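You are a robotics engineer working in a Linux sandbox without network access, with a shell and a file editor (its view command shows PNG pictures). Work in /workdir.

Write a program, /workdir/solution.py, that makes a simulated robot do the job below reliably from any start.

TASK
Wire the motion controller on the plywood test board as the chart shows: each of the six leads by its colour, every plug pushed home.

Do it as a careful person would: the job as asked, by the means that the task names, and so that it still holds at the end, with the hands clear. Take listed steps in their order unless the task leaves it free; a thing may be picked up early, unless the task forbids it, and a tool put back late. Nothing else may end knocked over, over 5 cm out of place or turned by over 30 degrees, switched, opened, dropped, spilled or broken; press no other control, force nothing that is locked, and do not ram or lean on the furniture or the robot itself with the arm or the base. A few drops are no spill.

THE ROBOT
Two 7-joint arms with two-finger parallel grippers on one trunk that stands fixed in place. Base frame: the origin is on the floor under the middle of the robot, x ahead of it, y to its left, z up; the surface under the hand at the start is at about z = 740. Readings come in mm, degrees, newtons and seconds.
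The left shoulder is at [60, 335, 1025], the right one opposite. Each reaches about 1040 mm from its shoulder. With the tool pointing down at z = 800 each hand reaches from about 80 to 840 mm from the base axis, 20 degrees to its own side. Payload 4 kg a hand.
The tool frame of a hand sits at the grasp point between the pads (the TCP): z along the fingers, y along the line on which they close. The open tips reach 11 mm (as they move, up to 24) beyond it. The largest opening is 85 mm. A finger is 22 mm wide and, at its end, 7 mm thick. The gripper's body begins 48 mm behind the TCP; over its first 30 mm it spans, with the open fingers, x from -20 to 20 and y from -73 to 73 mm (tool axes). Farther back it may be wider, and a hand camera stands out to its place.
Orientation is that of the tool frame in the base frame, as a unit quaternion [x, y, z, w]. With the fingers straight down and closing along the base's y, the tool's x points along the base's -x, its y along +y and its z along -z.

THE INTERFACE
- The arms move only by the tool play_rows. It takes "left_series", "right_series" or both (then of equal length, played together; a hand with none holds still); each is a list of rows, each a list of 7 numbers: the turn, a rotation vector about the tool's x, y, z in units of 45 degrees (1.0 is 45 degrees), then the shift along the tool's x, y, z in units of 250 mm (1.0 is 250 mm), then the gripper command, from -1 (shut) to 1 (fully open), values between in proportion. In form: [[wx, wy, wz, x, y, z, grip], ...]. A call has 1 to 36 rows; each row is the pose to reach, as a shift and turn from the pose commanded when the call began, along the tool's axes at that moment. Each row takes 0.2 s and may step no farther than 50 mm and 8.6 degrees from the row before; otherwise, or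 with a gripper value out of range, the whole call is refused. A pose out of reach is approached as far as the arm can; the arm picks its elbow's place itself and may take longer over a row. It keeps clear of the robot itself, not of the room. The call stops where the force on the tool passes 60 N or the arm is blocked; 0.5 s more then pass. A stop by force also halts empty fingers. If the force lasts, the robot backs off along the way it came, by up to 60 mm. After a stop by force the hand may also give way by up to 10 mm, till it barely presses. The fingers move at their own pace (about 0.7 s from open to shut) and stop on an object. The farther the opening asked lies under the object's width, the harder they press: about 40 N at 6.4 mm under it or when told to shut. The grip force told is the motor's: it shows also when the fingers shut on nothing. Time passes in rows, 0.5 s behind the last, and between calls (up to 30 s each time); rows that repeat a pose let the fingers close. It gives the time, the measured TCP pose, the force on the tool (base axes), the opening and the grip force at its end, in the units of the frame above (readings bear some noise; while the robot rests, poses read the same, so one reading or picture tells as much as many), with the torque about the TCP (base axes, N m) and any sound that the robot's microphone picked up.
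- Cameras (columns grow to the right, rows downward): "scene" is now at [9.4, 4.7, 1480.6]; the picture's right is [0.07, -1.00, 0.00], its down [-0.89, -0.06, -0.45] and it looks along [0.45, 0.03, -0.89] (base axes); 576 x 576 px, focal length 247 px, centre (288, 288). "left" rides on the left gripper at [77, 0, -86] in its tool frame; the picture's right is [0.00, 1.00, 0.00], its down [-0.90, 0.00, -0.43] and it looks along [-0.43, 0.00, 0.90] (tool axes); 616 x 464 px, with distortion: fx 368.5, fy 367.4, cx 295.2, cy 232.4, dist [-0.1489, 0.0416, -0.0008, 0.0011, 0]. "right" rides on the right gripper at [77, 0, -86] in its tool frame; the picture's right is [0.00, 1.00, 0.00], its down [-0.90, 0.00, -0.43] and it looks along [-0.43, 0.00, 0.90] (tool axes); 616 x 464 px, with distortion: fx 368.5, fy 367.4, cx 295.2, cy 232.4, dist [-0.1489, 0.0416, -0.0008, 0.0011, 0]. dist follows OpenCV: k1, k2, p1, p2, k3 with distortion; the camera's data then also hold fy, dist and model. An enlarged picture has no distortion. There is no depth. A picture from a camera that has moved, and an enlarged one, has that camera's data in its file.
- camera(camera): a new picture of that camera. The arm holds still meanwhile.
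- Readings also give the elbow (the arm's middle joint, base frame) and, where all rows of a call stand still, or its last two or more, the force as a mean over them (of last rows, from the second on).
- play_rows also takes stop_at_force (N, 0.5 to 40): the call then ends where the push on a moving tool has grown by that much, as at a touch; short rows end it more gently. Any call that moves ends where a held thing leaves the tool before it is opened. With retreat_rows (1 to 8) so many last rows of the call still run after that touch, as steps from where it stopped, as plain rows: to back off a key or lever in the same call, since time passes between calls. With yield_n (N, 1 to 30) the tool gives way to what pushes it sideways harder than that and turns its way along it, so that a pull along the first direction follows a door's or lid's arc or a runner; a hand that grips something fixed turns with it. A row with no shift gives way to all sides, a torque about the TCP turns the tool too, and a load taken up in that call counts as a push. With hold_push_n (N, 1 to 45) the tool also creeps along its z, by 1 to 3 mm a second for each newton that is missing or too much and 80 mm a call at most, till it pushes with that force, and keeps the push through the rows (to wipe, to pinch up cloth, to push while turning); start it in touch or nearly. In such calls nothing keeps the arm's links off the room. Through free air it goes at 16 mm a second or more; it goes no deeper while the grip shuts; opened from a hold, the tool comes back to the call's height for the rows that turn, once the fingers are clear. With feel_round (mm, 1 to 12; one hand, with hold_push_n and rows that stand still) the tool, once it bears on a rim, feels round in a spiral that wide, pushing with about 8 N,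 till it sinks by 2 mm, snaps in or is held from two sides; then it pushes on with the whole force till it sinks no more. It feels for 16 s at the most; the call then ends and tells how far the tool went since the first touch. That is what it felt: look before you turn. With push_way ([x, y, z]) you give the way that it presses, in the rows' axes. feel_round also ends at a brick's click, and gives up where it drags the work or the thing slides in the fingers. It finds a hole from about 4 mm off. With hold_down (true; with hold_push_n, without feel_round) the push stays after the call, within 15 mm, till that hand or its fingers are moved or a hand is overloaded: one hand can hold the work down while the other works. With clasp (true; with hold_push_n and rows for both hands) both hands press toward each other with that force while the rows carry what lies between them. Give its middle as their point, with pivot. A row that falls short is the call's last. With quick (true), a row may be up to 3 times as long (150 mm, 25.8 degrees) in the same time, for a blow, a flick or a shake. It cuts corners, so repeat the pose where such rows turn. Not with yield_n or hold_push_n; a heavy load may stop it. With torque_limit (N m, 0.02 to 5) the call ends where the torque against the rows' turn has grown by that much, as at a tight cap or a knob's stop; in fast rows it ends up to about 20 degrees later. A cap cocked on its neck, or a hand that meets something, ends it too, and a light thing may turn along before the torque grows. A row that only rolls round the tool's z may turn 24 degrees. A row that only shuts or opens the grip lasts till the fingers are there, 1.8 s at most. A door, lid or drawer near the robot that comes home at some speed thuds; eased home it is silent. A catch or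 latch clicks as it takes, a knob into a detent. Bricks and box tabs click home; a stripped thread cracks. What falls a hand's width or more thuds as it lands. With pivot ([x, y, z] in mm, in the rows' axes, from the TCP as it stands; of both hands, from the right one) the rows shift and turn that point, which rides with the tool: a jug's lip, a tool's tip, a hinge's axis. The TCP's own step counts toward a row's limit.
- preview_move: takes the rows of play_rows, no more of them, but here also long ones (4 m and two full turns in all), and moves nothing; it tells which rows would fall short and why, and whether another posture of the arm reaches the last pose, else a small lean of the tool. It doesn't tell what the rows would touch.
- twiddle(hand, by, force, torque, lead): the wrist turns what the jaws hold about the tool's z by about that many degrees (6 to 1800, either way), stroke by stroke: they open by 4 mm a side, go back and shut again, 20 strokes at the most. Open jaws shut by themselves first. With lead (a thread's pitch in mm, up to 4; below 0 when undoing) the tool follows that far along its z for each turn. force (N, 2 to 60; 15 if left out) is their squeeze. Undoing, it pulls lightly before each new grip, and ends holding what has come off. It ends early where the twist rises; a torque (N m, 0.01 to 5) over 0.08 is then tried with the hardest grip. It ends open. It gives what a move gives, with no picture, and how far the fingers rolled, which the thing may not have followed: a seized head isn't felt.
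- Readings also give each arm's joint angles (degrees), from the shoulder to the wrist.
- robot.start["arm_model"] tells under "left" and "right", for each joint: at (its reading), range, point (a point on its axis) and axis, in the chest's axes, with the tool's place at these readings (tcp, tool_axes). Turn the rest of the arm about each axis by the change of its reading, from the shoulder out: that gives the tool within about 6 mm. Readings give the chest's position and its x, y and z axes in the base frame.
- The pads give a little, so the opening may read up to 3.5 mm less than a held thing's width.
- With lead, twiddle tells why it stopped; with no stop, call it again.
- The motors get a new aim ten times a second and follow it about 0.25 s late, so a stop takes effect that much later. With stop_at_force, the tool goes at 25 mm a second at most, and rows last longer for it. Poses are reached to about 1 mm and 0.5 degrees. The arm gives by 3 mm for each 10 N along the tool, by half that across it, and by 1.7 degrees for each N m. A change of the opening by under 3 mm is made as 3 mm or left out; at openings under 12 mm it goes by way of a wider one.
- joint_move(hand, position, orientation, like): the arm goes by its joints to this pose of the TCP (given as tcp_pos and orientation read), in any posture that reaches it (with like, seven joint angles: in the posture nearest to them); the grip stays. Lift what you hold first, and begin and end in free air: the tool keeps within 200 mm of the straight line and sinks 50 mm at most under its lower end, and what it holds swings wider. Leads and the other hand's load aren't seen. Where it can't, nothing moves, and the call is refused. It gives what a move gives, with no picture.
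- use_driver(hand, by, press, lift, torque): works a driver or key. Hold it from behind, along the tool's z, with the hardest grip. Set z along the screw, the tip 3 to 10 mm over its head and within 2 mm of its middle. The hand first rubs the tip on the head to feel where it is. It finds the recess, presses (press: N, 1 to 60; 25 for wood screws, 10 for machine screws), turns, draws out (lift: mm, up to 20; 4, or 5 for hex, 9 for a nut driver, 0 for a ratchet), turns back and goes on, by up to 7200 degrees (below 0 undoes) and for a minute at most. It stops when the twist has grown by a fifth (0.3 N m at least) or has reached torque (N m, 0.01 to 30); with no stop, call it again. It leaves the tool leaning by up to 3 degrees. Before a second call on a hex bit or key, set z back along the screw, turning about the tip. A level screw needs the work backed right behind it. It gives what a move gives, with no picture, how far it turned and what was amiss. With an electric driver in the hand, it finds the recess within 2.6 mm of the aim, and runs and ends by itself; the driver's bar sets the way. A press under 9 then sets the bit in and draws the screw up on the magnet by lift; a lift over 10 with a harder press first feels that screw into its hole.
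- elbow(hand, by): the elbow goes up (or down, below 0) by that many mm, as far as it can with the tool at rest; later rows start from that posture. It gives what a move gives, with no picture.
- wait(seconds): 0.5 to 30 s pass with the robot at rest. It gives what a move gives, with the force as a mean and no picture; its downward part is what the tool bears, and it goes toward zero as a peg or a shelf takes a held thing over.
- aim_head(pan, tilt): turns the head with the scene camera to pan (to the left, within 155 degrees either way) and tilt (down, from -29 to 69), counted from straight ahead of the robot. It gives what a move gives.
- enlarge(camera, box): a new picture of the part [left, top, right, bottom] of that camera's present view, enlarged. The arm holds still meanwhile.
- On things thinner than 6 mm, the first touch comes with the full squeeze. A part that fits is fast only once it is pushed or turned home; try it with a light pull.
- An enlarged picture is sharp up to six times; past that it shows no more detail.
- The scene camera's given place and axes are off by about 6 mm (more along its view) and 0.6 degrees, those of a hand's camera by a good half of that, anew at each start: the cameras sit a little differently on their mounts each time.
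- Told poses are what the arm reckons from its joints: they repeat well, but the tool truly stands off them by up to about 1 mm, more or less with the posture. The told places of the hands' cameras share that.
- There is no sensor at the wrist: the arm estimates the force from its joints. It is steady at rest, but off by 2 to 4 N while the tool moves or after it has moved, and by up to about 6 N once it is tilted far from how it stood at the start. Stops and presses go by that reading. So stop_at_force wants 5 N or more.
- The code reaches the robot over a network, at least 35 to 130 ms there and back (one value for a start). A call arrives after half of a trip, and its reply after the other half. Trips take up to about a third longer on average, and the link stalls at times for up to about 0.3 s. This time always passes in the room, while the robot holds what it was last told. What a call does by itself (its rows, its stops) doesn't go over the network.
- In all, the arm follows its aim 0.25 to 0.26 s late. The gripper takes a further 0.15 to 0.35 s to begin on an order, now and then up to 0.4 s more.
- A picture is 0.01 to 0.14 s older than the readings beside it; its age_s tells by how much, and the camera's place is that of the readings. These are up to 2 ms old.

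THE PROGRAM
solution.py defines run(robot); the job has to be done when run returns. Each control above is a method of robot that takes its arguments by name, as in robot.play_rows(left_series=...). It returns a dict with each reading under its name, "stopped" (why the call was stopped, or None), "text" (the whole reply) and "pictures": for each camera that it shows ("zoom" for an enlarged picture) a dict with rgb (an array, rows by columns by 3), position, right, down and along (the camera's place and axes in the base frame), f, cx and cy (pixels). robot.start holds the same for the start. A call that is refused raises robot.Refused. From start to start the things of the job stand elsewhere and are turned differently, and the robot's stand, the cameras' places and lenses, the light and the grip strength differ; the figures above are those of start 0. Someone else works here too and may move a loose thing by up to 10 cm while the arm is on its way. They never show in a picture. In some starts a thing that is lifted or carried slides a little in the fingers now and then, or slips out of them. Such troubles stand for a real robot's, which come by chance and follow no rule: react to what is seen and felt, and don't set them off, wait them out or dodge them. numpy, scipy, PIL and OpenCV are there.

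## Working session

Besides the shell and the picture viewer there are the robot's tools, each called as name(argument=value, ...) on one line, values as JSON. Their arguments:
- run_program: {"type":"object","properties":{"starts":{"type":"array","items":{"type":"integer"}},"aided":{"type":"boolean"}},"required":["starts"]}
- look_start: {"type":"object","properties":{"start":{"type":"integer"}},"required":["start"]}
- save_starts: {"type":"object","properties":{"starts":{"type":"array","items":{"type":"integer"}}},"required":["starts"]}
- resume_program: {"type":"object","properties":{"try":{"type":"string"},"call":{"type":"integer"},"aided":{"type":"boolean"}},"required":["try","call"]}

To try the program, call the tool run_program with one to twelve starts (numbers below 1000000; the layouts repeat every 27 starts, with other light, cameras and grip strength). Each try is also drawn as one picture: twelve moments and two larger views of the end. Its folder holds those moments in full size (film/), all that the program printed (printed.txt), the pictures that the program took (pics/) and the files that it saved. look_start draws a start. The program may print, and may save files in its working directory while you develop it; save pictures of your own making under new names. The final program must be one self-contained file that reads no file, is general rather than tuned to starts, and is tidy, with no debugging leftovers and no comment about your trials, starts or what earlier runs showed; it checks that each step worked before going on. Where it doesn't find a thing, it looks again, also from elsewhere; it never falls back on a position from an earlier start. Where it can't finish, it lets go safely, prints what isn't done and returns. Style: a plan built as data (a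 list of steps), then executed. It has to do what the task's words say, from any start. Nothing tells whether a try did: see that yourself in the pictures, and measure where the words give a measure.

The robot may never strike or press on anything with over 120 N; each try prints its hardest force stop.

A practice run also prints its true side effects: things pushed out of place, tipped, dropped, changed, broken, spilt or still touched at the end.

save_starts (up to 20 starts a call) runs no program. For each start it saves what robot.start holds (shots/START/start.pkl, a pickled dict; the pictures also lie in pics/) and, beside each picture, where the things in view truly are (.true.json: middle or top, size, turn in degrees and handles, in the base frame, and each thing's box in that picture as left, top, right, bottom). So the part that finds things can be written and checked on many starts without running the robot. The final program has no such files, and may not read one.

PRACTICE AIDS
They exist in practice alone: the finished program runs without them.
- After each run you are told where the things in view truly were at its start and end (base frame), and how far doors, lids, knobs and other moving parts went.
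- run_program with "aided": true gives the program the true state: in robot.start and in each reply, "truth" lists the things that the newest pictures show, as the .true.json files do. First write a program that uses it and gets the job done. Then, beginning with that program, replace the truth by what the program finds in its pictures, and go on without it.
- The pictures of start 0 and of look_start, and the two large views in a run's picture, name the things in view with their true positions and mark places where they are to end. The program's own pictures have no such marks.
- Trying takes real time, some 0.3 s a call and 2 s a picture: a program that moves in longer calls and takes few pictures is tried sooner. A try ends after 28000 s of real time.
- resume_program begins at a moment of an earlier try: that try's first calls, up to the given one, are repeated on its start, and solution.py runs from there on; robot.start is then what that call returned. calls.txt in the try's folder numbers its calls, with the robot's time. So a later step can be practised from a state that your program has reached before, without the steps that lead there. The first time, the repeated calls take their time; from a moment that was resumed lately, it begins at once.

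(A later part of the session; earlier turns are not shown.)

```bash
cd /workdir && cat src/e_job.py | head -420
```

```text
# ---------------------------------------------------------------- the job

TABLE_Z = 740.0             # about; the survey of the board tells it more closely
LEAN = 35.0                 # of the tool against the plug that it pushes
PUSH = 20.0
HANGING_HEIGHT = 50.0       # of a hanging plug's front over the table
CARRYING_HEIGHT = 230.0     # of a held plug's front over the table
SHOWING_TILT = 30.0         # of a held plug, so that its cord falls on the side of the other hand
RELEASE_LEAN = 30.0         # of the tool that lets a plug go: it bends back the kink that its grasp has made
TRAVEL_HEIGHT = 260.0       # over the table: clear of the leads that are plugged in
FINGER_THICKNESS = 7.8
PARKS = {'left': np.array([480.0, 340.0, 1060.0]), 'right': np.array([480.0, -290.0, 1060.0])}

# While the device's plug goes in, the other is held so far from it, and no lower than this, that the cord stays off the hands.
TRAILING, TRAILING_HEIGHT = np.array([-173.0, -100.0, 0.0]), 170.0

# The grasp for pushing: the plug's pose in the tool's axes.  Its cord leaves past the gripper's body.
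PUSH_GRASP = Pose(np.array([6.45, 0.0, 32.0]), turn(LEFT * LEAN))


@dataclass
class Hold:
    """What a hand holds, and how the other end of the lead hangs from it."""
    width: float
    axes: np.ndarray            # of the tool while it shows the hanging plug
    drop: np.ndarray            # from the TCP to the hanging plug's front
    plug: Pose = None           # in the tool's axes, if it is held fit for pushing
    yaw: float = 0.0            # by which the hand turns the hanging plug for the other hand
    in_socket: bool = False


Grasp = namedtuple('Grasp', 'merit place cord opening behind')


class Job:
    """The steps of the job.  Each does only what is still missing, so that it can be taken again."""

    def __init__(self, robot):
        self.cell = Cell(robot)
        self.arms = self.cell.arms
        self.board = None
        self.seated = set()             # the sockets that have their plugs

    # ---- places

    @property
    def table_z(self):
        return self.board.place[2] - BOARD_HEIGHT

    @property
    def station(self):
        """The bare spot of the table, in front of the board, over which leads are hung."""
        return self.board.place - 150 * AHEAD - BOARD_HEIGHT * UP

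    def socket(self, name):
        return Pose(self.board.place + self.board.axes @ SOCKETS[name], self.board.axes)

    def is_wired(self, lead):
        return {lead.controller, lead.device} <= self.seated

    def socket_for(self, arm, lead):
        return lead.device if arm is self.cell.left else lead.controller

    def kind_for(self, arm, lead):
        """The plug's kind with its x toward the side to which the arm leans."""
        kind = lead.kind
        return kind._replace(width=kind.height, height=kind.width) if arm is self.cell.left else kind

    def over_table(self, place, height):
        return np.array([place[0], place[1], self.table_z + height])

    def on_bare_table(self, points):
        offset = points[..., :2] - self.board.place[:2]
        return ~np.all(np.abs(offset - BOARD_MIDDLE) < BOARD_HALF_SIZE, axis=-1)

    # ---- ways

    def rise(self, arm, height=TRAVEL_HEIGHT):
        if arm.place[2] < self.table_z + height - 1:
            place = self.over_table(arm.place, height)
            arm.move(place, arm.within_reach(place, arm.axes))

    def travel(self, arm, place, axes):
        """Take an empty hand up, over and down to a pose."""
        self.rise(arm)
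        above = self.over_table(place, max(TRAVEL_HEIGHT, place[2] - self.table_z))
        arm.go(above, arm.within_reach(above, axes), 45)
        if above[2] > place[2]:
            arm.move(place, axes)

    def back_out(self, arm):
        """Open a hand and draw it back along its fingers."""
        arm.held = None
        if arm.opening < 30:
            arm.grip(30)
        if arm.place[2] < self.table_z + 150:
            arm.move(arm.place - 120 * arm.axes[:, 2], step=20)

    def withdraw(self, arm):
        """Take a hand empty out of the other's way and out of the head's view."""
        park = PARKS[arm.hand]
        if arm.is_at(park, leaning(LEFT), 5, 3):
            return
        if self.board:
            with suppress(Setback):
                self.back_out(arm)
                aside = np.array([arm.place[0], park[1], max(park[2], arm.place[2])])
                arm.move(aside, arm.within_reach(aside, arm.axes))
        arm.swing_to(park, leaning(LEFT))

    def park(self):
        for arm in self.arms:
            self.withdraw(arm)

    # ---- getting to know the place

    def find_board(self):
        self.park()
        for pan, tilt in ((4, 52), (30, 52), (-25, 52), (4, 66)):
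            self.cell.call('aim_head', pan=pan, tilt=tilt)
            picture = self.cell.overview = self.cell.look('scene')
            picture.table_colour = picture.colour_at((np.array([400, 50, TABLE_Z]) + grid((60, 4), (250, 4), (0, 1)))[None])
            self.cell.table_colour['scene'] = picture.table_colour
            board, sureness = spot_board(picture, TABLE_Z)
            if sureness > 0.55:
                self.board = board
                return
        raise Setback('the board is not to be seen')

    def calibrate(self, hand):
        """Learn the table's colour in a hand's camera, and from the fingertips where that camera truly sits."""
        arm = getattr(self.cell, hand)
        for offset in (0, 50, -50):
            self.travel(arm, self.station + offset * LEFT + 90 * UP, leaning(LEFT))
            arm.grip(30)
            arm.camera_shift, tool = np.zeros(3), Pose(*arm.measured)
            picture = arm.look(tool.place + 18 * tool.axes[:, 2], 45)
            between = tool.place + (grid((12, 2), (6, 2), (0, 1)) + [0, 0, 20]) @ tool.axes.T
            picture.table_colour = self.cell.table_colour[hand] = picture.colour_at(between[None])
            seen, support = fit_fingers(picture, tool, arm.width)
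            if support > 0.6:
                arm.camera_shift = (tool.place - seen.place) @ tool.axes
                break
        else:
            raise Setback(f'the {hand} camera does not show the fingertips')
        self.travel(arm, PARKS[hand], leaning(LEFT))

    def survey(self):
        """Fix the board's pose from the holes of its sockets."""
        arm = self.cell.right
        arm.grip(OPEN)
        for offset in ((-70, 0, 130), (-80, 25, 160), (-60, -25, 150)):
            self.travel(arm, self.board.place + offset, leaning(arm.side, LEAN))
            board, support = fit_board([arm.look()], self.board)
            if support > 0.7:
                self.board = board
                return
        raise Setback('the sockets are not where the board should have them')

    # ---- picking a lead off the table

    def find_lead(self, lead):
        """Where the head's camera sees the plugs of a lead."""
        self.park()
        looks = [(20, 260), (20, -260), (-200, 0), (-150, 400), (-150, -400), (250, 400), (250, -400)]
        for offset in looks:
            picture = self.cell.look('scene', self.over_table(self.board.place + [*offset, 0], 0), 520)
            plugs = spot_plugs(picture, lead, self.table_z, self.on_bare_table)
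            if plugs and plugs[0][0] > 0.7:
                return [plug for _, plug in plugs]
        raise Setback(f'the {lead.colour} lead is not to be seen')

    def picking_axes(self, arm, place, cord):
        """The tool nearly upright, its camera over the nose, and leant away from the chart if that is near."""
        lean = np.interp(place[0] - self.board.place[0], [110, 170], [0, 8])
        return arm.within_reach(place, turn(LEFT * -lean) @ leaning(-cord))

    def grasps(self, picture, lead, plug):
        """The ways to take a lying plug, by its body or by the cord behind it, with their merits."""
        like, free = picture.likeness(lead.colour), picture.likeness('table')
        plug, _ = fit_outline([(picture, like)], plug_outline(lead.kind), plug, [5, 0.3, 5, 3, 10, 0.1], (3, 2, 1.5, 1))
        across, cord = level(plug.axes[:, 0]), -level(plug.axes[:, 2])
        for behind, width, height, merit in ((0, lead.kind.width, 6, 1.0), (40, 4, 2, 0.6), (60, 4, 2, 0.5)):
            place = self.over_table(centre_of(plug) + behind * cord, height)
            if behind:
                offsets = np.arange(-8, 8.1, 0.5)
                strip = place + offsets[:, None] * across + np.arange(-6, 6.1)[:, None, None] * cord
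                profile = np.convolve(picture.sample(like, strip).mean(0), np.ones(7) / 7, 'same') - np.abs(offsets) / 50
                if profile.max() < 0.4:
                    continue
                place = place + offsets[profile.argmax()] * across
            for gap in (7, 3.5):
                sideways = np.arange(width / 2 + 3, width / 2 + gap + FINGER_THICKNESS + 1.5)
                prints = (place + np.r_[sideways, -sideways][:, None] * across
                          + np.arange(-12, 12.1, 1.5)[:, None, None] * cord)
                blocked = 1 - (picture.sample(free, prints) * picture.shows(prints) > 0.3).mean()
                far = max(0.0, place[0] - self.board.place[0] - 100) / 400
                yield Grasp(merit + gap / 40 - 8 * blocked - far, place, cord, width + 2 * gap, behind)

    def best_grasp(self, arm, lead, near, reach):
        """The best grasp that the hand's camera shows within reach of a place, or None."""
        def allowed(points):
            return (np.linalg.norm((points - near)[..., :2], axis=-1) < reach) & (picture.project(points)[..., 1] < fingers)

        picture = arm.look()
        fingers = picture.project(arm.place + arm.axes @ [FINGER_HALF_WIDTH + 1, 0, FINGER_TIP])[1]
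        grasps = [grasp for _, plug in spot_plugs(picture, lead, self.table_z, allowed)
                  for grasp in self.grasps(picture, lead, plug)]
        return max(grasps, key=lambda grasp: grasp.merit, default=None)

    def pick_up(self, lead):
        """Take one end of a lead off the table and lift it till the other end hangs."""
        if any(arm.held for arm in self.arms):
            return
        plug = min(self.find_lead(lead), key=lambda plug: plug.place[0])
        arm = self.cell.left if plug.place[1] > self.board.place[1] else self.cell.right
        grasp = Grasp(0, centre_of(plug), -level(plug.axes[:, 2]), 30, 0)
        arm.grip(grasp.opening)
        for _ in range(4):
            place = self.over_table(grasp.place, 110)
            axes = self.picking_axes(arm, place, grasp.cord)
            if np.linalg.norm(place - arm.place) > 150:
                self.travel(arm, place, axes)
            else:
                arm.move(place, axes)
            last, grasp = grasp, self.best_grasp(arm, lead, grasp.place, 160)
            if grasp is None:
                raise Setback(f'the {lead.colour} lead is no longer where it was seen')
            if np.linalg.norm(grasp.place - last.place) < 3 + 47 * (last.merit == 0):
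                break
        axes = self.picking_axes(arm, grasp.place, grasp.cord)
        low = self.over_table(grasp.place, 2.5) - FINGER_TIP * axes[:, 2]
        low = low + UP * abs(axes[2, 1]) * (grasp.opening / 2 + FINGER_THICKNESS)
        arm.opening = grasp.opening
        arm.move(low + 25 * UP, axes)
        if grasp.behind:
            arm.move(low - 6 * UP, step=3, stop_at_force=6)
            arm.move(arm.place + UP)
        elif arm.move(low, step=5, stop_at_force=8)['stopped'] and arm.place[2] > low[2] + 6:
            raise Setback(f'the fingers met something over the {lead.colour} plug')
        arm.grip(SHUT)
        least, most = (1.5, 6) if grasp.behind else (lead.kind.width - 2, 1.42 * lead.kind.height)
        if not least < arm.width < most:
            raise Setback(f'the fingers closed to {arm.width:.0f} mm at the {lead.colour} lead')
        arm.held = Hold(arm.width, leaning(arm.outward), -65 * arm.outward - (355 - grasp.behind) * UP)
        self.lift(arm)

    def lift(self, arm):
        """Lift what a hand holds till the lead hangs clear, and bring it round the board's corner."""
        self.rise(arm, (HANGING_HEIGHT + 25 if self.on_bare_table(arm.place) else CARRYING_HEIGHT) - arm.held.drop[2])
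        if arm.place[0] > self.station[0] + 60:
            corner = np.array([self.station[0], arm.place[1], arm.place[2]])
            arm.move(corner, arm.within_reach(corner, leaning(arm.axes[:, 0])), 25)

    # ---- getting both plugs into the grasp for pushing

    def showing_pose(self, holder, front=None, yaw=0.0):
        """The holder's pose at which the other plug of its lead hangs at a place, or else over the station."""
        spin = turn(UP * (holder.held.yaw + yaw))
        place = (self.station + HANGING_HEIGHT * UP if front is None else front) - spin @ holder.held.drop
        return place, holder.within_reach(place, spin @ holder.held.axes)

    def taking_pose(self, plug, back=0.0, aside=0.0):
        """The tool's pose that has a plug in the grasp for pushing, or so far short of it and toward the robot."""
        axes = plug.axes @ PUSH_GRASP.axes.T
        inward = -np.sign(self.station @ level(axes[:, 1])) * axes[:, 1]
        return plug.place - axes @ PUSH_GRASP.place - back * axes[:, 2] + aside * inward, axes

    def take_other_end(self, lead):
        """Let a hand that does not yet hold a plug fit for pushing take the hanging one."""
        holder = max(self.arms, key=lambda arm: (bool(arm.held and arm.held.plug), bool(arm.held)))
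        taker = self.cell.other(holder)
        if taker.held and taker.held.plug:
            return
        if taker.held:
            self.hand_over(taker, holder)
        self.reach_for_hanging(holder, taker, lead)
        self.take_for_pushing(taker, lead)

    def take_for_pushing(self, arm, lead):
        arm.grip(SHUT)
        across = self.kind_for(arm, lead).height
        if not across - 2.2 < arm.width < (across + 0.5 if lead.kind is BLOCK else 19):
            raise Setback(f'the fingers closed to {arm.width:.0f} mm on the {lead.colour} plug')
        axes = turn(np.cross(arm.outward, UP) * SHOWING_TILT) @ leaning(arm.side, LEAN)
        arm.held = Hold(arm.width, axes, axes @ PUSH_GRASP.place - 64 * arm.outward - 283 * UP, PUSH_GRASP)

    def hand_over(self, giver, holder):
        """Swing the lead end over end, so nearly straight that it catches on nothing, and let the giver's plug go."""
        chord, hinge = unit(holder.place - giver.place), np.cross(holder.outward, UP)
        if giver.held.yaw and chord[2] < -0.7:
            giver.held.yaw = 0
            giver.move(*self.showing_pose(giver, holder.plug.place), step=20)
        holder.held.yaw, length, middle = 0, -giver.held.drop[2], self.station + 240 * UP
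        for angle in (-45, 0, 45):
            half = turn(hinge * angle) @ holder.outward * (length - 35) / 2
            if unit(half)[2] > chord[2] - 0.2:
                self.cell.move({holder: (middle + half, holder.held.axes),
                                giver: (middle - half, turn(hinge * max(0, angle / 2)) @ giver.held.axes)})
                self.check_hold()
        place, axes = self.showing_pose(holder)
        below = np.r_[self.station[:2], place[2] - length + 70] + 30 * giver.outward
        self.cell.move({holder: (place, axes), giver: (below, turn(hinge * RELEASE_LEAN) @ giver.held.axes)})
        self.check_hold()
        giver.held = None
        giver.grip(50)
        giver.move(giver.place - 200 * giver.axes[:, 2], step=25)

    def look_when_still(self, arm, at, field):
        """An enlarged picture, taken once nothing in it moves any more."""
        for _ in range(10):
            self.cell.call('wait', seconds=5)
            before = arm.look(at, field)
            self.cell.call('wait', seconds=0.5)
            picture = arm.look(at, field)
            if not picture.differs_from(before):
                break
        self.check_hold()
        return picture

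    def sight_hanging(self, taker, lead, square):
        """The pose of the plug that hangs near a place, and the views that show it; the pose is None if none does."""
        place, axes = self.taking_pose(square, 110)
        taker.opening = OPEN
        if not taker.is_at(place, axes, 160, 60):
            self.travel(taker, self.over_table(place + 230 * taker.outward, 300), axes)
        for back, field in ((110, 180), (160, 320)):
            taker.move(*self.taking_pose(square, back))
            pictures = [self.look_when_still(taker, centre_of(square), field)]
            taker.move(*self.taking_pose(square, back, 80))
            pictures.append(taker.look(centre_of(square), field))
            views = [(picture, picture.likeness(lead.colour)) for picture in pictures]
            plug, support = spot_hanging(views, self.kind_for(taker, lead), square, 0.4 * field)
            if support > 0.55:
                return plug, views
        return None, views

    def reach_for_hanging(self, holder, taker, lead):
        """Set the taker's open fingers round the hanging plug, once that hangs still, square and within reach."""
        kind, square = self.kind_for(taker, lead), upright(self.station + HANGING_HEIGHT * UP, taker.side)

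        def misfit(tilt):
            """By how much a plug is tilted farther than the taker can follow."""
            return np.linalg.norm(np.maximum(0, np.abs(tilt @ square.axes - [0, -11, 0]) - [28, 18, 0]))

        holder.held.yaw = 0
        for _ in range(5):
            holder.go(*self.showing_pose(holder), 20)
            plug, views = self.sight_hanging(taker, lead, square)
            if plug is None:
                break
            off = plug.place - square.place
            holder.held.drop = holder.held.drop + off @ turn(UP * holder.held.yaw)
            tilt, roll = hang_of(plug, square)
            if (abs(roll) < 25 or lead.kind is not BLOCK) and not misfit(tilt) and np.abs(off - [0, 0, 10]).max() < 30:
                plug = Pose(plug.place, from_tilt_and_yaw(tilt, tilt_and_yaw(square.axes)[1] + roll))
                for aside in (55, 0):
                    taker.move(*self.taking_pose(squared(plug, square), 50, aside), step=25)
                    picture = taker.look(centre_of(plug), 70)
                    views.append((picture, picture.likeness(lead.colour)))
                plug, support = fit_plug(views, kind, plug)
                if lead.kind is BLOCK and support > 0.55 and nose_is_broad(picture, plug) != (kind.height > kind.width):
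                    roll += 90
                elif support > 0.55 and self.close_in(taker, lead, plug, square):
                    return
                taker.move(*self.taking_pose(squared(plug, square), 110), step=25)
            turns = (-roll, 180 - roll) if lead.kind is BLOCK else range(0, 360, 30)
            holder.held.yaw += min(turns, key=lambda yaw: misfit(1.2 * turn(UP * yaw) @ tilt)
                                   + holder.route(*self.showing_pose(holder, yaw=yaw), 20)[1] / 20)
        self.put_down(holder)
        raise Setback(f'the {lead.colour} plug does not hang free and square')

    def close_in(self, taker, lead, plug, square):
        """Set the open fingers round a plug; tells whether it is then seen between them."""
        taker.move(*self.taking_pose(squared(plug, square)), step=15)
        picture = taker.look(centre_of(plug), 70)
        seen = search_plug([(picture, picture.likeness(lead.colour))], plug_outline(self.kind_for(taker, lead)), plug,
                           [np.zeros(3)], grid((20, 0.5), (20, 0.5)) @ picture.axes[:, :2].T, 1.0)
        return np.linalg.norm(seen.place - plug.place) < 2.5

    # ---- plugging in

    def pushing_pose(self, arm, lead, front):
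        """The tool's pose that has its plug upright and square to the socket, with its front at a place."""
        yaw = 30 if arm is self.cell.left and lead.kind is not BLOCK else 0       # keeps the camera off the motors
        axes = leaning(turn(UP * yaw) @ self.board.axes @ arm.side, LEAN)
        return front - axes @ PUSH_GRASP.place, axes

    def carry_to(self, lead, fronts):
        self.cell.move({arm: self.pushing_pose(arm, lead, front) for arm, front in fronts.items()}, 30)
        self.check_hold()

    def carry_both(self, lead, front):
        """Bring the front of the device's plug to a place, with the other plug trailing."""
        trailing = self.over_table(front + TRAILING, max(front[2] - self.table_z, TRAILING_HEIGHT))
        self.carry_to(lead, {self.cell.left: front, self.cell.right: trailing})

    def carry_to_station(self, lead):
        self.carry_both(lead, self.station + [90, 50, CARRYING_HEIGHT])

    def carry_to_device(self, lead):
        socket = self.socket(lead.device).place
        self.carry_both(lead, self.over_table(socket, CARRYING_HEIGHT))
        self.carry_both(lead, socket + (lead.kind.nose + 45) * UP)

    def carry_to_controller(self, lead):
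        """Take the left hand away, and bring the other plug round the front, where no cords stand."""
        self.withdraw(self.cell.left)
        self.carry_to(lead, {self.cell.right: self.socket(lead.controller).place + [-65, 0, lead.kind.nose + 45]})

    def aim(self, arm, lead):
        """Set a plug's nose just over its socket, by two pictures from different heights."""
        socket, pictures = self.socket(self.socket_for(arm, lead)), []
        for height in (45, 10):
            self.carry_to(lead, {arm: socket.place + (lead.kind.nose + height) * UP})
            pictures.append(arm.look(socket.place, 50))
            socket, support = fit_socket(pictures, socket, lead.kind.hole)
            if support < 0.5:
                raise Setback(f'the socket {self.socket_for(arm, lead)} is not clear to see')
        self.carry_to(lead, {arm: socket.place + (lead.kind.nose + 3) * UP})
```

```bash
cd /workdir && sed -n 420,600p src/e_job.py; cat dev/debug.py; cat dev/build.sh dev/lg.sh
```

```text
        self.carry_to(lead, {arm: socket.place + (lead.kind.nose + 3) * UP})
        return socket

    def press(self, arm, poses, force, **options):
        """Play poses while pressing straight down, and return what the robot tells of it."""
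        reply = self.cell.play({arm: poses}, hold_push_n=force, push_way=(arm.axes.T @ -UP).tolist(), **options)
        arm.take_measured_pose()
        return reply['text']

    def plug_in(self, lead, hand):
        """Feel a plug into its socket, push it till it snaps home, rocking it if it binds, and let it go."""
        arm = getattr(self.cell, hand)
        for spiral, rock in ((5, 7), (8, 12)):
            socket = self.aim(arm, lead)
            arm.held.in_socket = True
            told = self.press(arm, [(arm.place, arm.axes)] * 3, PUSH, feel_round=spiral)
            off = arm.plug.place - socket.place
            if 'snap' not in told and off[2] < lead.kind.nose - 1 and np.linalg.norm(off[:2]) < spiral + 2:
                angles = np.interp(np.arange(35), [1, 8, 10, 24, 26, 33], [0, rock, rock, -rock, -rock, 0])
                rocking = [(arm.place, arm.axes @ turn(LEFT * angle)) for angle in angles]
                told = self.press(arm, rocking, PUSH, pivot=PUSH_GRASP.place.tolist())
                self.press(arm, [(arm.place, arm.axes)] * 8, 2)
            if 'snap' in told:
                self.seated.add(self.socket_for(arm, lead))
                self.back_out(arm)
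                return
            self.unplug(arm)
        arm.held.plug = None
        raise Setback(f'the {lead.colour} plug does not go into {self.socket_for(arm, lead)}')

    def unplug(self, arm):
        arm.move(arm.place + 40 * UP, step=5)
        arm.held.in_socket = False

    def inspect(self, lead):
        """Look whether a lead's plugs are still in their sockets."""
        arm, names = self.cell.right, sorted({lead.controller, lead.device} & self.seated)
        if not names:
            return
        between = np.mean([self.socket(name).place for name in names], axis=0)
        place, axes = np.array([self.board.place[0] - 85, between[1], self.table_z + 175]), leaning(arm.side, LEAN)
        arm.opening = OPEN
        if abs(arm.place[0] - place[0]) < 30 and arm.is_at(place, axes, 300, 10):
            arm.move(place, axes)
        else:
            self.travel(arm, place, axes)
        for name in names:
            socket = self.socket(name)
            if is_empty(arm.look(socket.place + 10 * UP, 70), socket, lead):
                self.seated.remove(name)
        if not self.seated.issuperset(names):
            raise Setback(f'the {lead.colour} lead has come out again')

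    # ---- setbacks

    def check_hold(self):
        """Notice whatever has left the fingers."""
        lost = [arm for arm in self.arms if arm.held and arm.width < arm.held.width / 2]
        for arm in lost:
            arm.held = None
        if lost:
            raise Setback(f'the lead has slipped from the {lost[0].hand} hand')
        for arm in self.arms:
            if arm.held and arm.held.plug and arm.width < 10:
                arm.held.plug, arm.held.width = None, arm.width
                raise Setback(f'the plug has slid in the {arm.hand} hand')

    def gather(self, lead):
        """Undo what an earlier attempt has left: empty hands go away, and the lead comes back to the station."""
        self.check_hold()
        for arm in self.arms:
            if not arm.held:
                self.withdraw(arm)
            elif arm.held.in_socket:
                self.unplug(arm)
        for arm in self.arms:
            if self.socket_for(arm, lead) in self.seated:
                self.take_out(arm, lead)
        holders = [arm for arm in self.arms if arm.held]
        if len(holders) == 1:
            self.lift(holders[0])
        elif holders and self.cell.left.place[0] > self.station[0] + 120:
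            self.cell.move({arm: (self.over_table(arm.place, CARRYING_HEIGHT + 30), arm.axes) for arm in holders}, 30)
            self.carry_to_station(lead)

    def take_out(self, arm, lead):
        """Take a plug out of its socket again."""
        name, other = self.socket_for(arm, lead), self.cell.other(arm)
        front = self.socket(name).place
        if other.held:
            self.carry_to(lead, {other: self.over_table(other.place - 65 * AHEAD, TRAILING_HEIGHT)})
            self.carry_to(lead, {other: self.over_table(front + TRAILING, TRAILING_HEIGHT)})
        place, axes = self.pushing_pose(arm, lead, front)
        arm.opening = 30
        self.travel(arm, place - 100 * axes[:, 2], axes)
        arm.move(place, axes, step=5, stop_at_force=10)
        self.seated.remove(name)
        self.take_for_pushing(arm, lead)
        self.unplug(arm)

    def put_down(self, holder):
        """Lay a lead that hangs from one hand stretched out on the bare table in front of the board."""
        self.withdraw(self.cell.other(holder))
        self.lift(holder)
        line = self.station - 60 * AHEAD
        holder.go(*self.showing_pose(holder, line - 100 * holder.outward + HANGING_HEIGHT * UP), 25)
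        holder.move(line + 250 * holder.outward + 55 * UP, holder.held.axes, 20)
        self.withdraw(holder)

    def give_up(self, lead):
        """Leave a lead on the table and the hands empty."""
        self.gather(lead)
        if all(arm.held for arm in self.arms):
            self.hand_over(*sorted(self.arms, key=lambda arm: arm.held.plug is not None))
        for arm in self.arms:
            if arm.held:
                self.put_down(arm)


# ---------------------------------------------------------------- the plan

# The steps of a stage are taken in their order; after a setback, the stage is taken again from its first step.
Stage = namedtuple('Stage', 'name lead steps')
ATTEMPTS = 6

SETTING_UP = Stage('finding the board', None, [('find_board',), ('calibrate', 'left'), ('calibrate', 'right'), ('survey',)])
WIRING = [Stage(f'the {lead.colour} lead from {lead.controller} to {lead.device}', lead,
                [('gather', lead), ('pick_up', lead), ('take_other_end', lead), ('take_other_end', lead),
                 ('carry_to_station', lead), ('carry_to_device', lead), ('plug_in', lead, 'left'),
                 ('carry_to_controller', lead), ('plug_in', lead, 'right'), ('inspect', lead)]) for lead in CHART]
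CHECKING = Stage('checking the leads', None, [('inspect', lead) for lead in reversed(CHART)])
CLEARING = Stage('clearing the hands', None, [('park',)])

PLAN = [SETTING_UP, *WIRING, CHECKING, *WIRING, CLEARING]


def carry_out(job, stage):
    """Take the steps of a stage, as often as it needs; tells whether they were done."""
    for _ in range(ATTEMPTS):
        if stage.lead and job.is_wired(stage.lead):
            return True
        try:
            for step, *arguments in stage.steps:
                getattr(job, step)(*arguments)
            return True
        except Setback as setback:
            print(f'Setback with {stage.name}: {setback}.')
    return False


def run(robot):
    job = Job(robot)
    for stage in PLAN:
        if not carry_out(job, stage):
            if stage is SETTING_UP:
                break
            if stage.lead:
                carry_out(job, stage._replace(steps=[('give_up', stage.lead)]))
    for stage in WIRING:
        if not job.is_wired(stage.lead):
            print(f'Not done: {stage.name}.')


# ======== development wrapper
import pickle, time, traceback, functools
DEBUG_PICTURES = True
MAX_SETBACKS = 4
np.set_printoptions(precision=1, suppress=True, linewidth=220)
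LOG = open('log.txt', 'w'); CTX = {'n': 0, 'job': None, 'tag': '', 'truth': []}
def log(*a):
    j = CTX['job']; print('%6.1f' % (j.cell.readings['time_s'] if j else 0), *a, file=LOG); LOG.flush()
def short(v):
    if isinstance(v, Arm): return v.hand
    if isinstance(v, Lead): return v.colour
    if isinstance(v, Pose): return f'<{v.place} z{np.round(v.axes[:,2]*57.3,0)} x{np.round(v.axes[:,0]*57.3,0)}>'
    if isinstance(v, Picture): return f'pic{getattr(v,"n","")}'
    if isinstance(v, Grasp): return f'Grasp({v.merit:.2f} {v.place} {v.opening} {v.behind})'
    if isinstance(v, PlugKind): return f'K{v.width}'
    if isinstance(v, (list, tuple)): return '[' + ' '.join(short(x) for x in v[:4]) + ']'
    if isinstance(v, float): return '%.2f' % v
    if callable(v): return ''
    return str(v).replace('\n', '')
_look = Cell.look
def look(self, camera, at=None, field=None, shift=np.zeros(3)):
    p = _look(self, camera, at, field, shift); CTX['n'] += 1; p.n = CTX['n']
    d = dict(p.__dict__); d['rgb'] = np.round(d['rgb']).astype('u1'); d['tag'] = CTX['tag']; d['truth'] = CTX['truth']
    if camera != 'scene':
        a = getattr(self, camera); d['tool'] = a.measured; d['width'] = a.width
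    pickle.dump(d, open(f'p{p.n:03d}_{camera}.pkl', 'wb'))
    return p
Cell.look = look
_call = Cell.call
def call(self, tool, **k):
    r = _call(self, tool, **k)
    t = r.get('truth')
    if t: CTX['truth'] = t['things'] if isinstance(t, dict) else t
    extra = [l[:150] for l in r['text'].split('\n') if l and not l.startswith(('left', 'right', 'chest', 'head', 'time', 'stops so far'))]
    if tool == 'joint_move' and not CTX['tag'].startswith(('find_', 'withdraw')): log('      ! joint_move', k['hand'], np.array(k['position']))
    if extra or 'hold_push_n' in k: log('      !', tool, {a: b for a, b in k.items() if 'series' not in a and a != 'push_way'}, extra)
    return r
Cell.call = call
def truth_of(colour):
    return [(np.array(t['centre']), t.get('yaw'), t.get('tilt')) for t in CTX['truth'] if t['name'] == colour + ' plug']
def traced(f, show_args=True):
    @functools.wraps(f)
    def g(*a, **k):
        r = f(*a, **k)
        if f.__name__ in ('fit_plug', 'spot_hanging'):
            if f.__name__ == 'fit_plug' and len(a) > 3: return r
            ns = [v[0].n for v in a[0]]; tilt, yaw = tilt_and_yaw(r[0].axes)
            log('   ', f.__name__, ns, 'q %.2f' % r[1], 'd', r[0].place - a[2].place, 'tilt', tilt[:2], '%.0f' % np.linalg.norm(tilt), 'yaw %.0f' % yaw,
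                *[f'ERR {r[0].place - 10.7 * r[0].axes[:, 2] - c} yaw {y} tilt {t}' for c, y, t in truth_of(CTX['colour']) if c[2] < 900])
            pickle.dump(dict(pics=ns, colour=CTX['colour'], kind=tuple(a[1]), expected=tuple(a[2]), args=a[3:], result=tuple(r[0]), q=r[1]), open(f'f{ns[-1]:03d}_plug.pkl', 'wb'))
        elif f.__name__ == 'fit_socket':
            log('    fit_socket', short(a[0]), r[0].place, 'd', r[0].place - a[1].place, 'q %.2f' % r[1])
            pickle.dump(dict(pics=[p.n for p in a[0]], expected=tuple(a[1]), hole=a[2], result=tuple(r[0]), q=r[1]), open(f'f{a[0][-1].n:03d}_socket.pkl', 'wb'))
        else: log('   ', f.__name__, short(a[0]), '->', short(r))
        return r
    return g
for _n in ('fit_plug', 'spot_hanging', 'fit_socket', 'spot_plugs', 'fit_board', 'spot_board', 'nose_is_broad'):
    if _n in globals(): globals()[_n] = traced(globals()[_n])
def state(job):
    return ' '.join(f'| {x.hand[0]} {np.round(x.measured[0]).astype(int)} w{x.width} F{np.round(x.reading("ft_force")).astype(int)} q{np.round(x.reading("joint angles")).astype(int)}'.replace('  ', ' ').replace('  ', ' ').replace('[ ', '[') for x in job.arms)
def step_traced(name):
    f = getattr(Job, name)
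    def g(self, *a, **k):
        CTX['job'] = self; CTX['tag'] = name + ' ' + ' '.join(short(x) for x in a if isinstance(x, (Arm, Lead, str)))
        CTX['colour'] = ([x.colour for x in a if isinstance(x, Lead)] or [CTX.get('colour')])[0]
        log('>', CTX['tag'])
        try: r = f(self, *a, **k)
        except Setback as e:
            if not hasattr(e, 'told'): e.told = 1; log('  SETBACK in', name, e, state(self))
            raise
        if name in DETAIL:
            log('  <', name, short(r), state(self))
        return r
    setattr(Job, name, g)
DETAIL = ('pick_up', 'take_for_pushing', 'hand_over', 'plug_in')
def in_hand(job, arm, colour, why):
    p = arm.look(arm.plug.place - 6 * arm.plug.axes[:, 2], 60)
    place, axes = arm.measured
    for c, yaw, tilt in truth_of(colour):
        if np.linalg.norm(c - place) < 60:
            log('    INHAND', why, arm.hand, colour, f'pic{p.n}', 'w', arm.width, 'true centre off (plug axes)', (c - (arm.plug.place - 10.7 * arm.plug.axes[:, 2])) @ arm.plug.axes, 'yaw', yaw, 'tilt', tilt)
def snapshot(job, why, field=620):
    CTX['tag'] = why
    p = job.cell.look('scene', job.board.place + [-20, 0, 60], field); log('    SNAP', why, f'pic{p.n}')
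def after(name, hook):
    f = getattr(Job, name)
    @functools.wraps(f)
    def g(self, *a, **k):
        r = f(self, *a, **k); hook(self, *a); return r
    setattr(Job, name, g)
if DEBUG_PICTURES:
    after('take_for_pushing', lambda j, arm, lead: in_hand(j, arm, lead.colour, 'taken'))
    after('aim', lambda j, arm, lead: in_hand(j, arm, lead.colour, 'aimed'))
    after('hand_over', lambda j, *a: snapshot(j, 'handed'))
    after('park', lambda j: j.board and j.seated and snapshot(j, 'parked', 400))
for _n in [n for n in vars(Job) if callable(vars(Job)[n]) and n in DETAIL + ('find_board', 'calibrate', 'survey', 'find_lead', 'best_grasp', 'carry_to_station', 'carry_to_controller', 'take_out', 'unplug', 'gather', 'inspect', 'give_up', 'reach_for_hanging', 'aim', 'put_down', 'withdraw')]:
    step_traced(_n)
_differs = Picture.differs_from
def differs(self, other):
    change = cv2.GaussianBlur(self.rgb - other.rgb * (self.rgb.mean() / other.rgb.mean()), (0, 0), 1.5)
    log('    moved px', np.count_nonzero(np.abs(change).max(2) > 12), f'pic{self.n}'); return _differs(self, other)
Picture.differs_from = differs
class Abort(Exception): pass
_print = print
def print(*a, **k):
    _print(*a, **k)
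    if str(a[0]).startswith('Setback with') and 'file' not in k:
        CTX['setbacks'] = CTX.get('setbacks', 0) + 1
        if DEBUG_PICTURES: snapshot(CTX['job'], 'setback', 800)
        if CTX['setbacks'] > MAX_SETBACKS: raise Abort()
_run = run
def run(robot):
    if 'experiment' in globals(): experiment(robot)
    try: _run(robot)
    except Abort: print('ABORTED'); log('ABORTED')
    except Exception: log(traceback.format_exc()); print('CRASH', traceback.format_exc()[-300:])
    log('END')
#!/bin/bash
cd /workdir; cat src/[a-f]_*.py "$@" > solution.py; python3 -c "import ast;ast.parse(open('solution.py').read())" && wc -l solution.py
#!/bin/bash
# usage: lg.sh run_dir [width]
grep -v "^  File\|^    [a-z~]\|^  *[~^]" $1/log.txt | grep -v "^ *[0-9.]* > \(withdraw\|calibrate\|find_\|best_\|aim\|survey\|take_for\|plug_in\|gather\|carry\|inspect\|hand_over\)\|spot_plugs\|fit_socket\|spot_board\|fit_board\|SNAP [hp]\|< pick_up\|< hand_over\|< plug_in\|< take_for\|moved px\|nose_is_broad.*True\|push 2}" | sed "s/true centre off (plug axes)//; s/'stopped in row 3.*//; s/! play_rows {'hold_push_n': /push /; s/tool went since the first touch//; s/  */ /g" | cut -c1-${2:-200}
```

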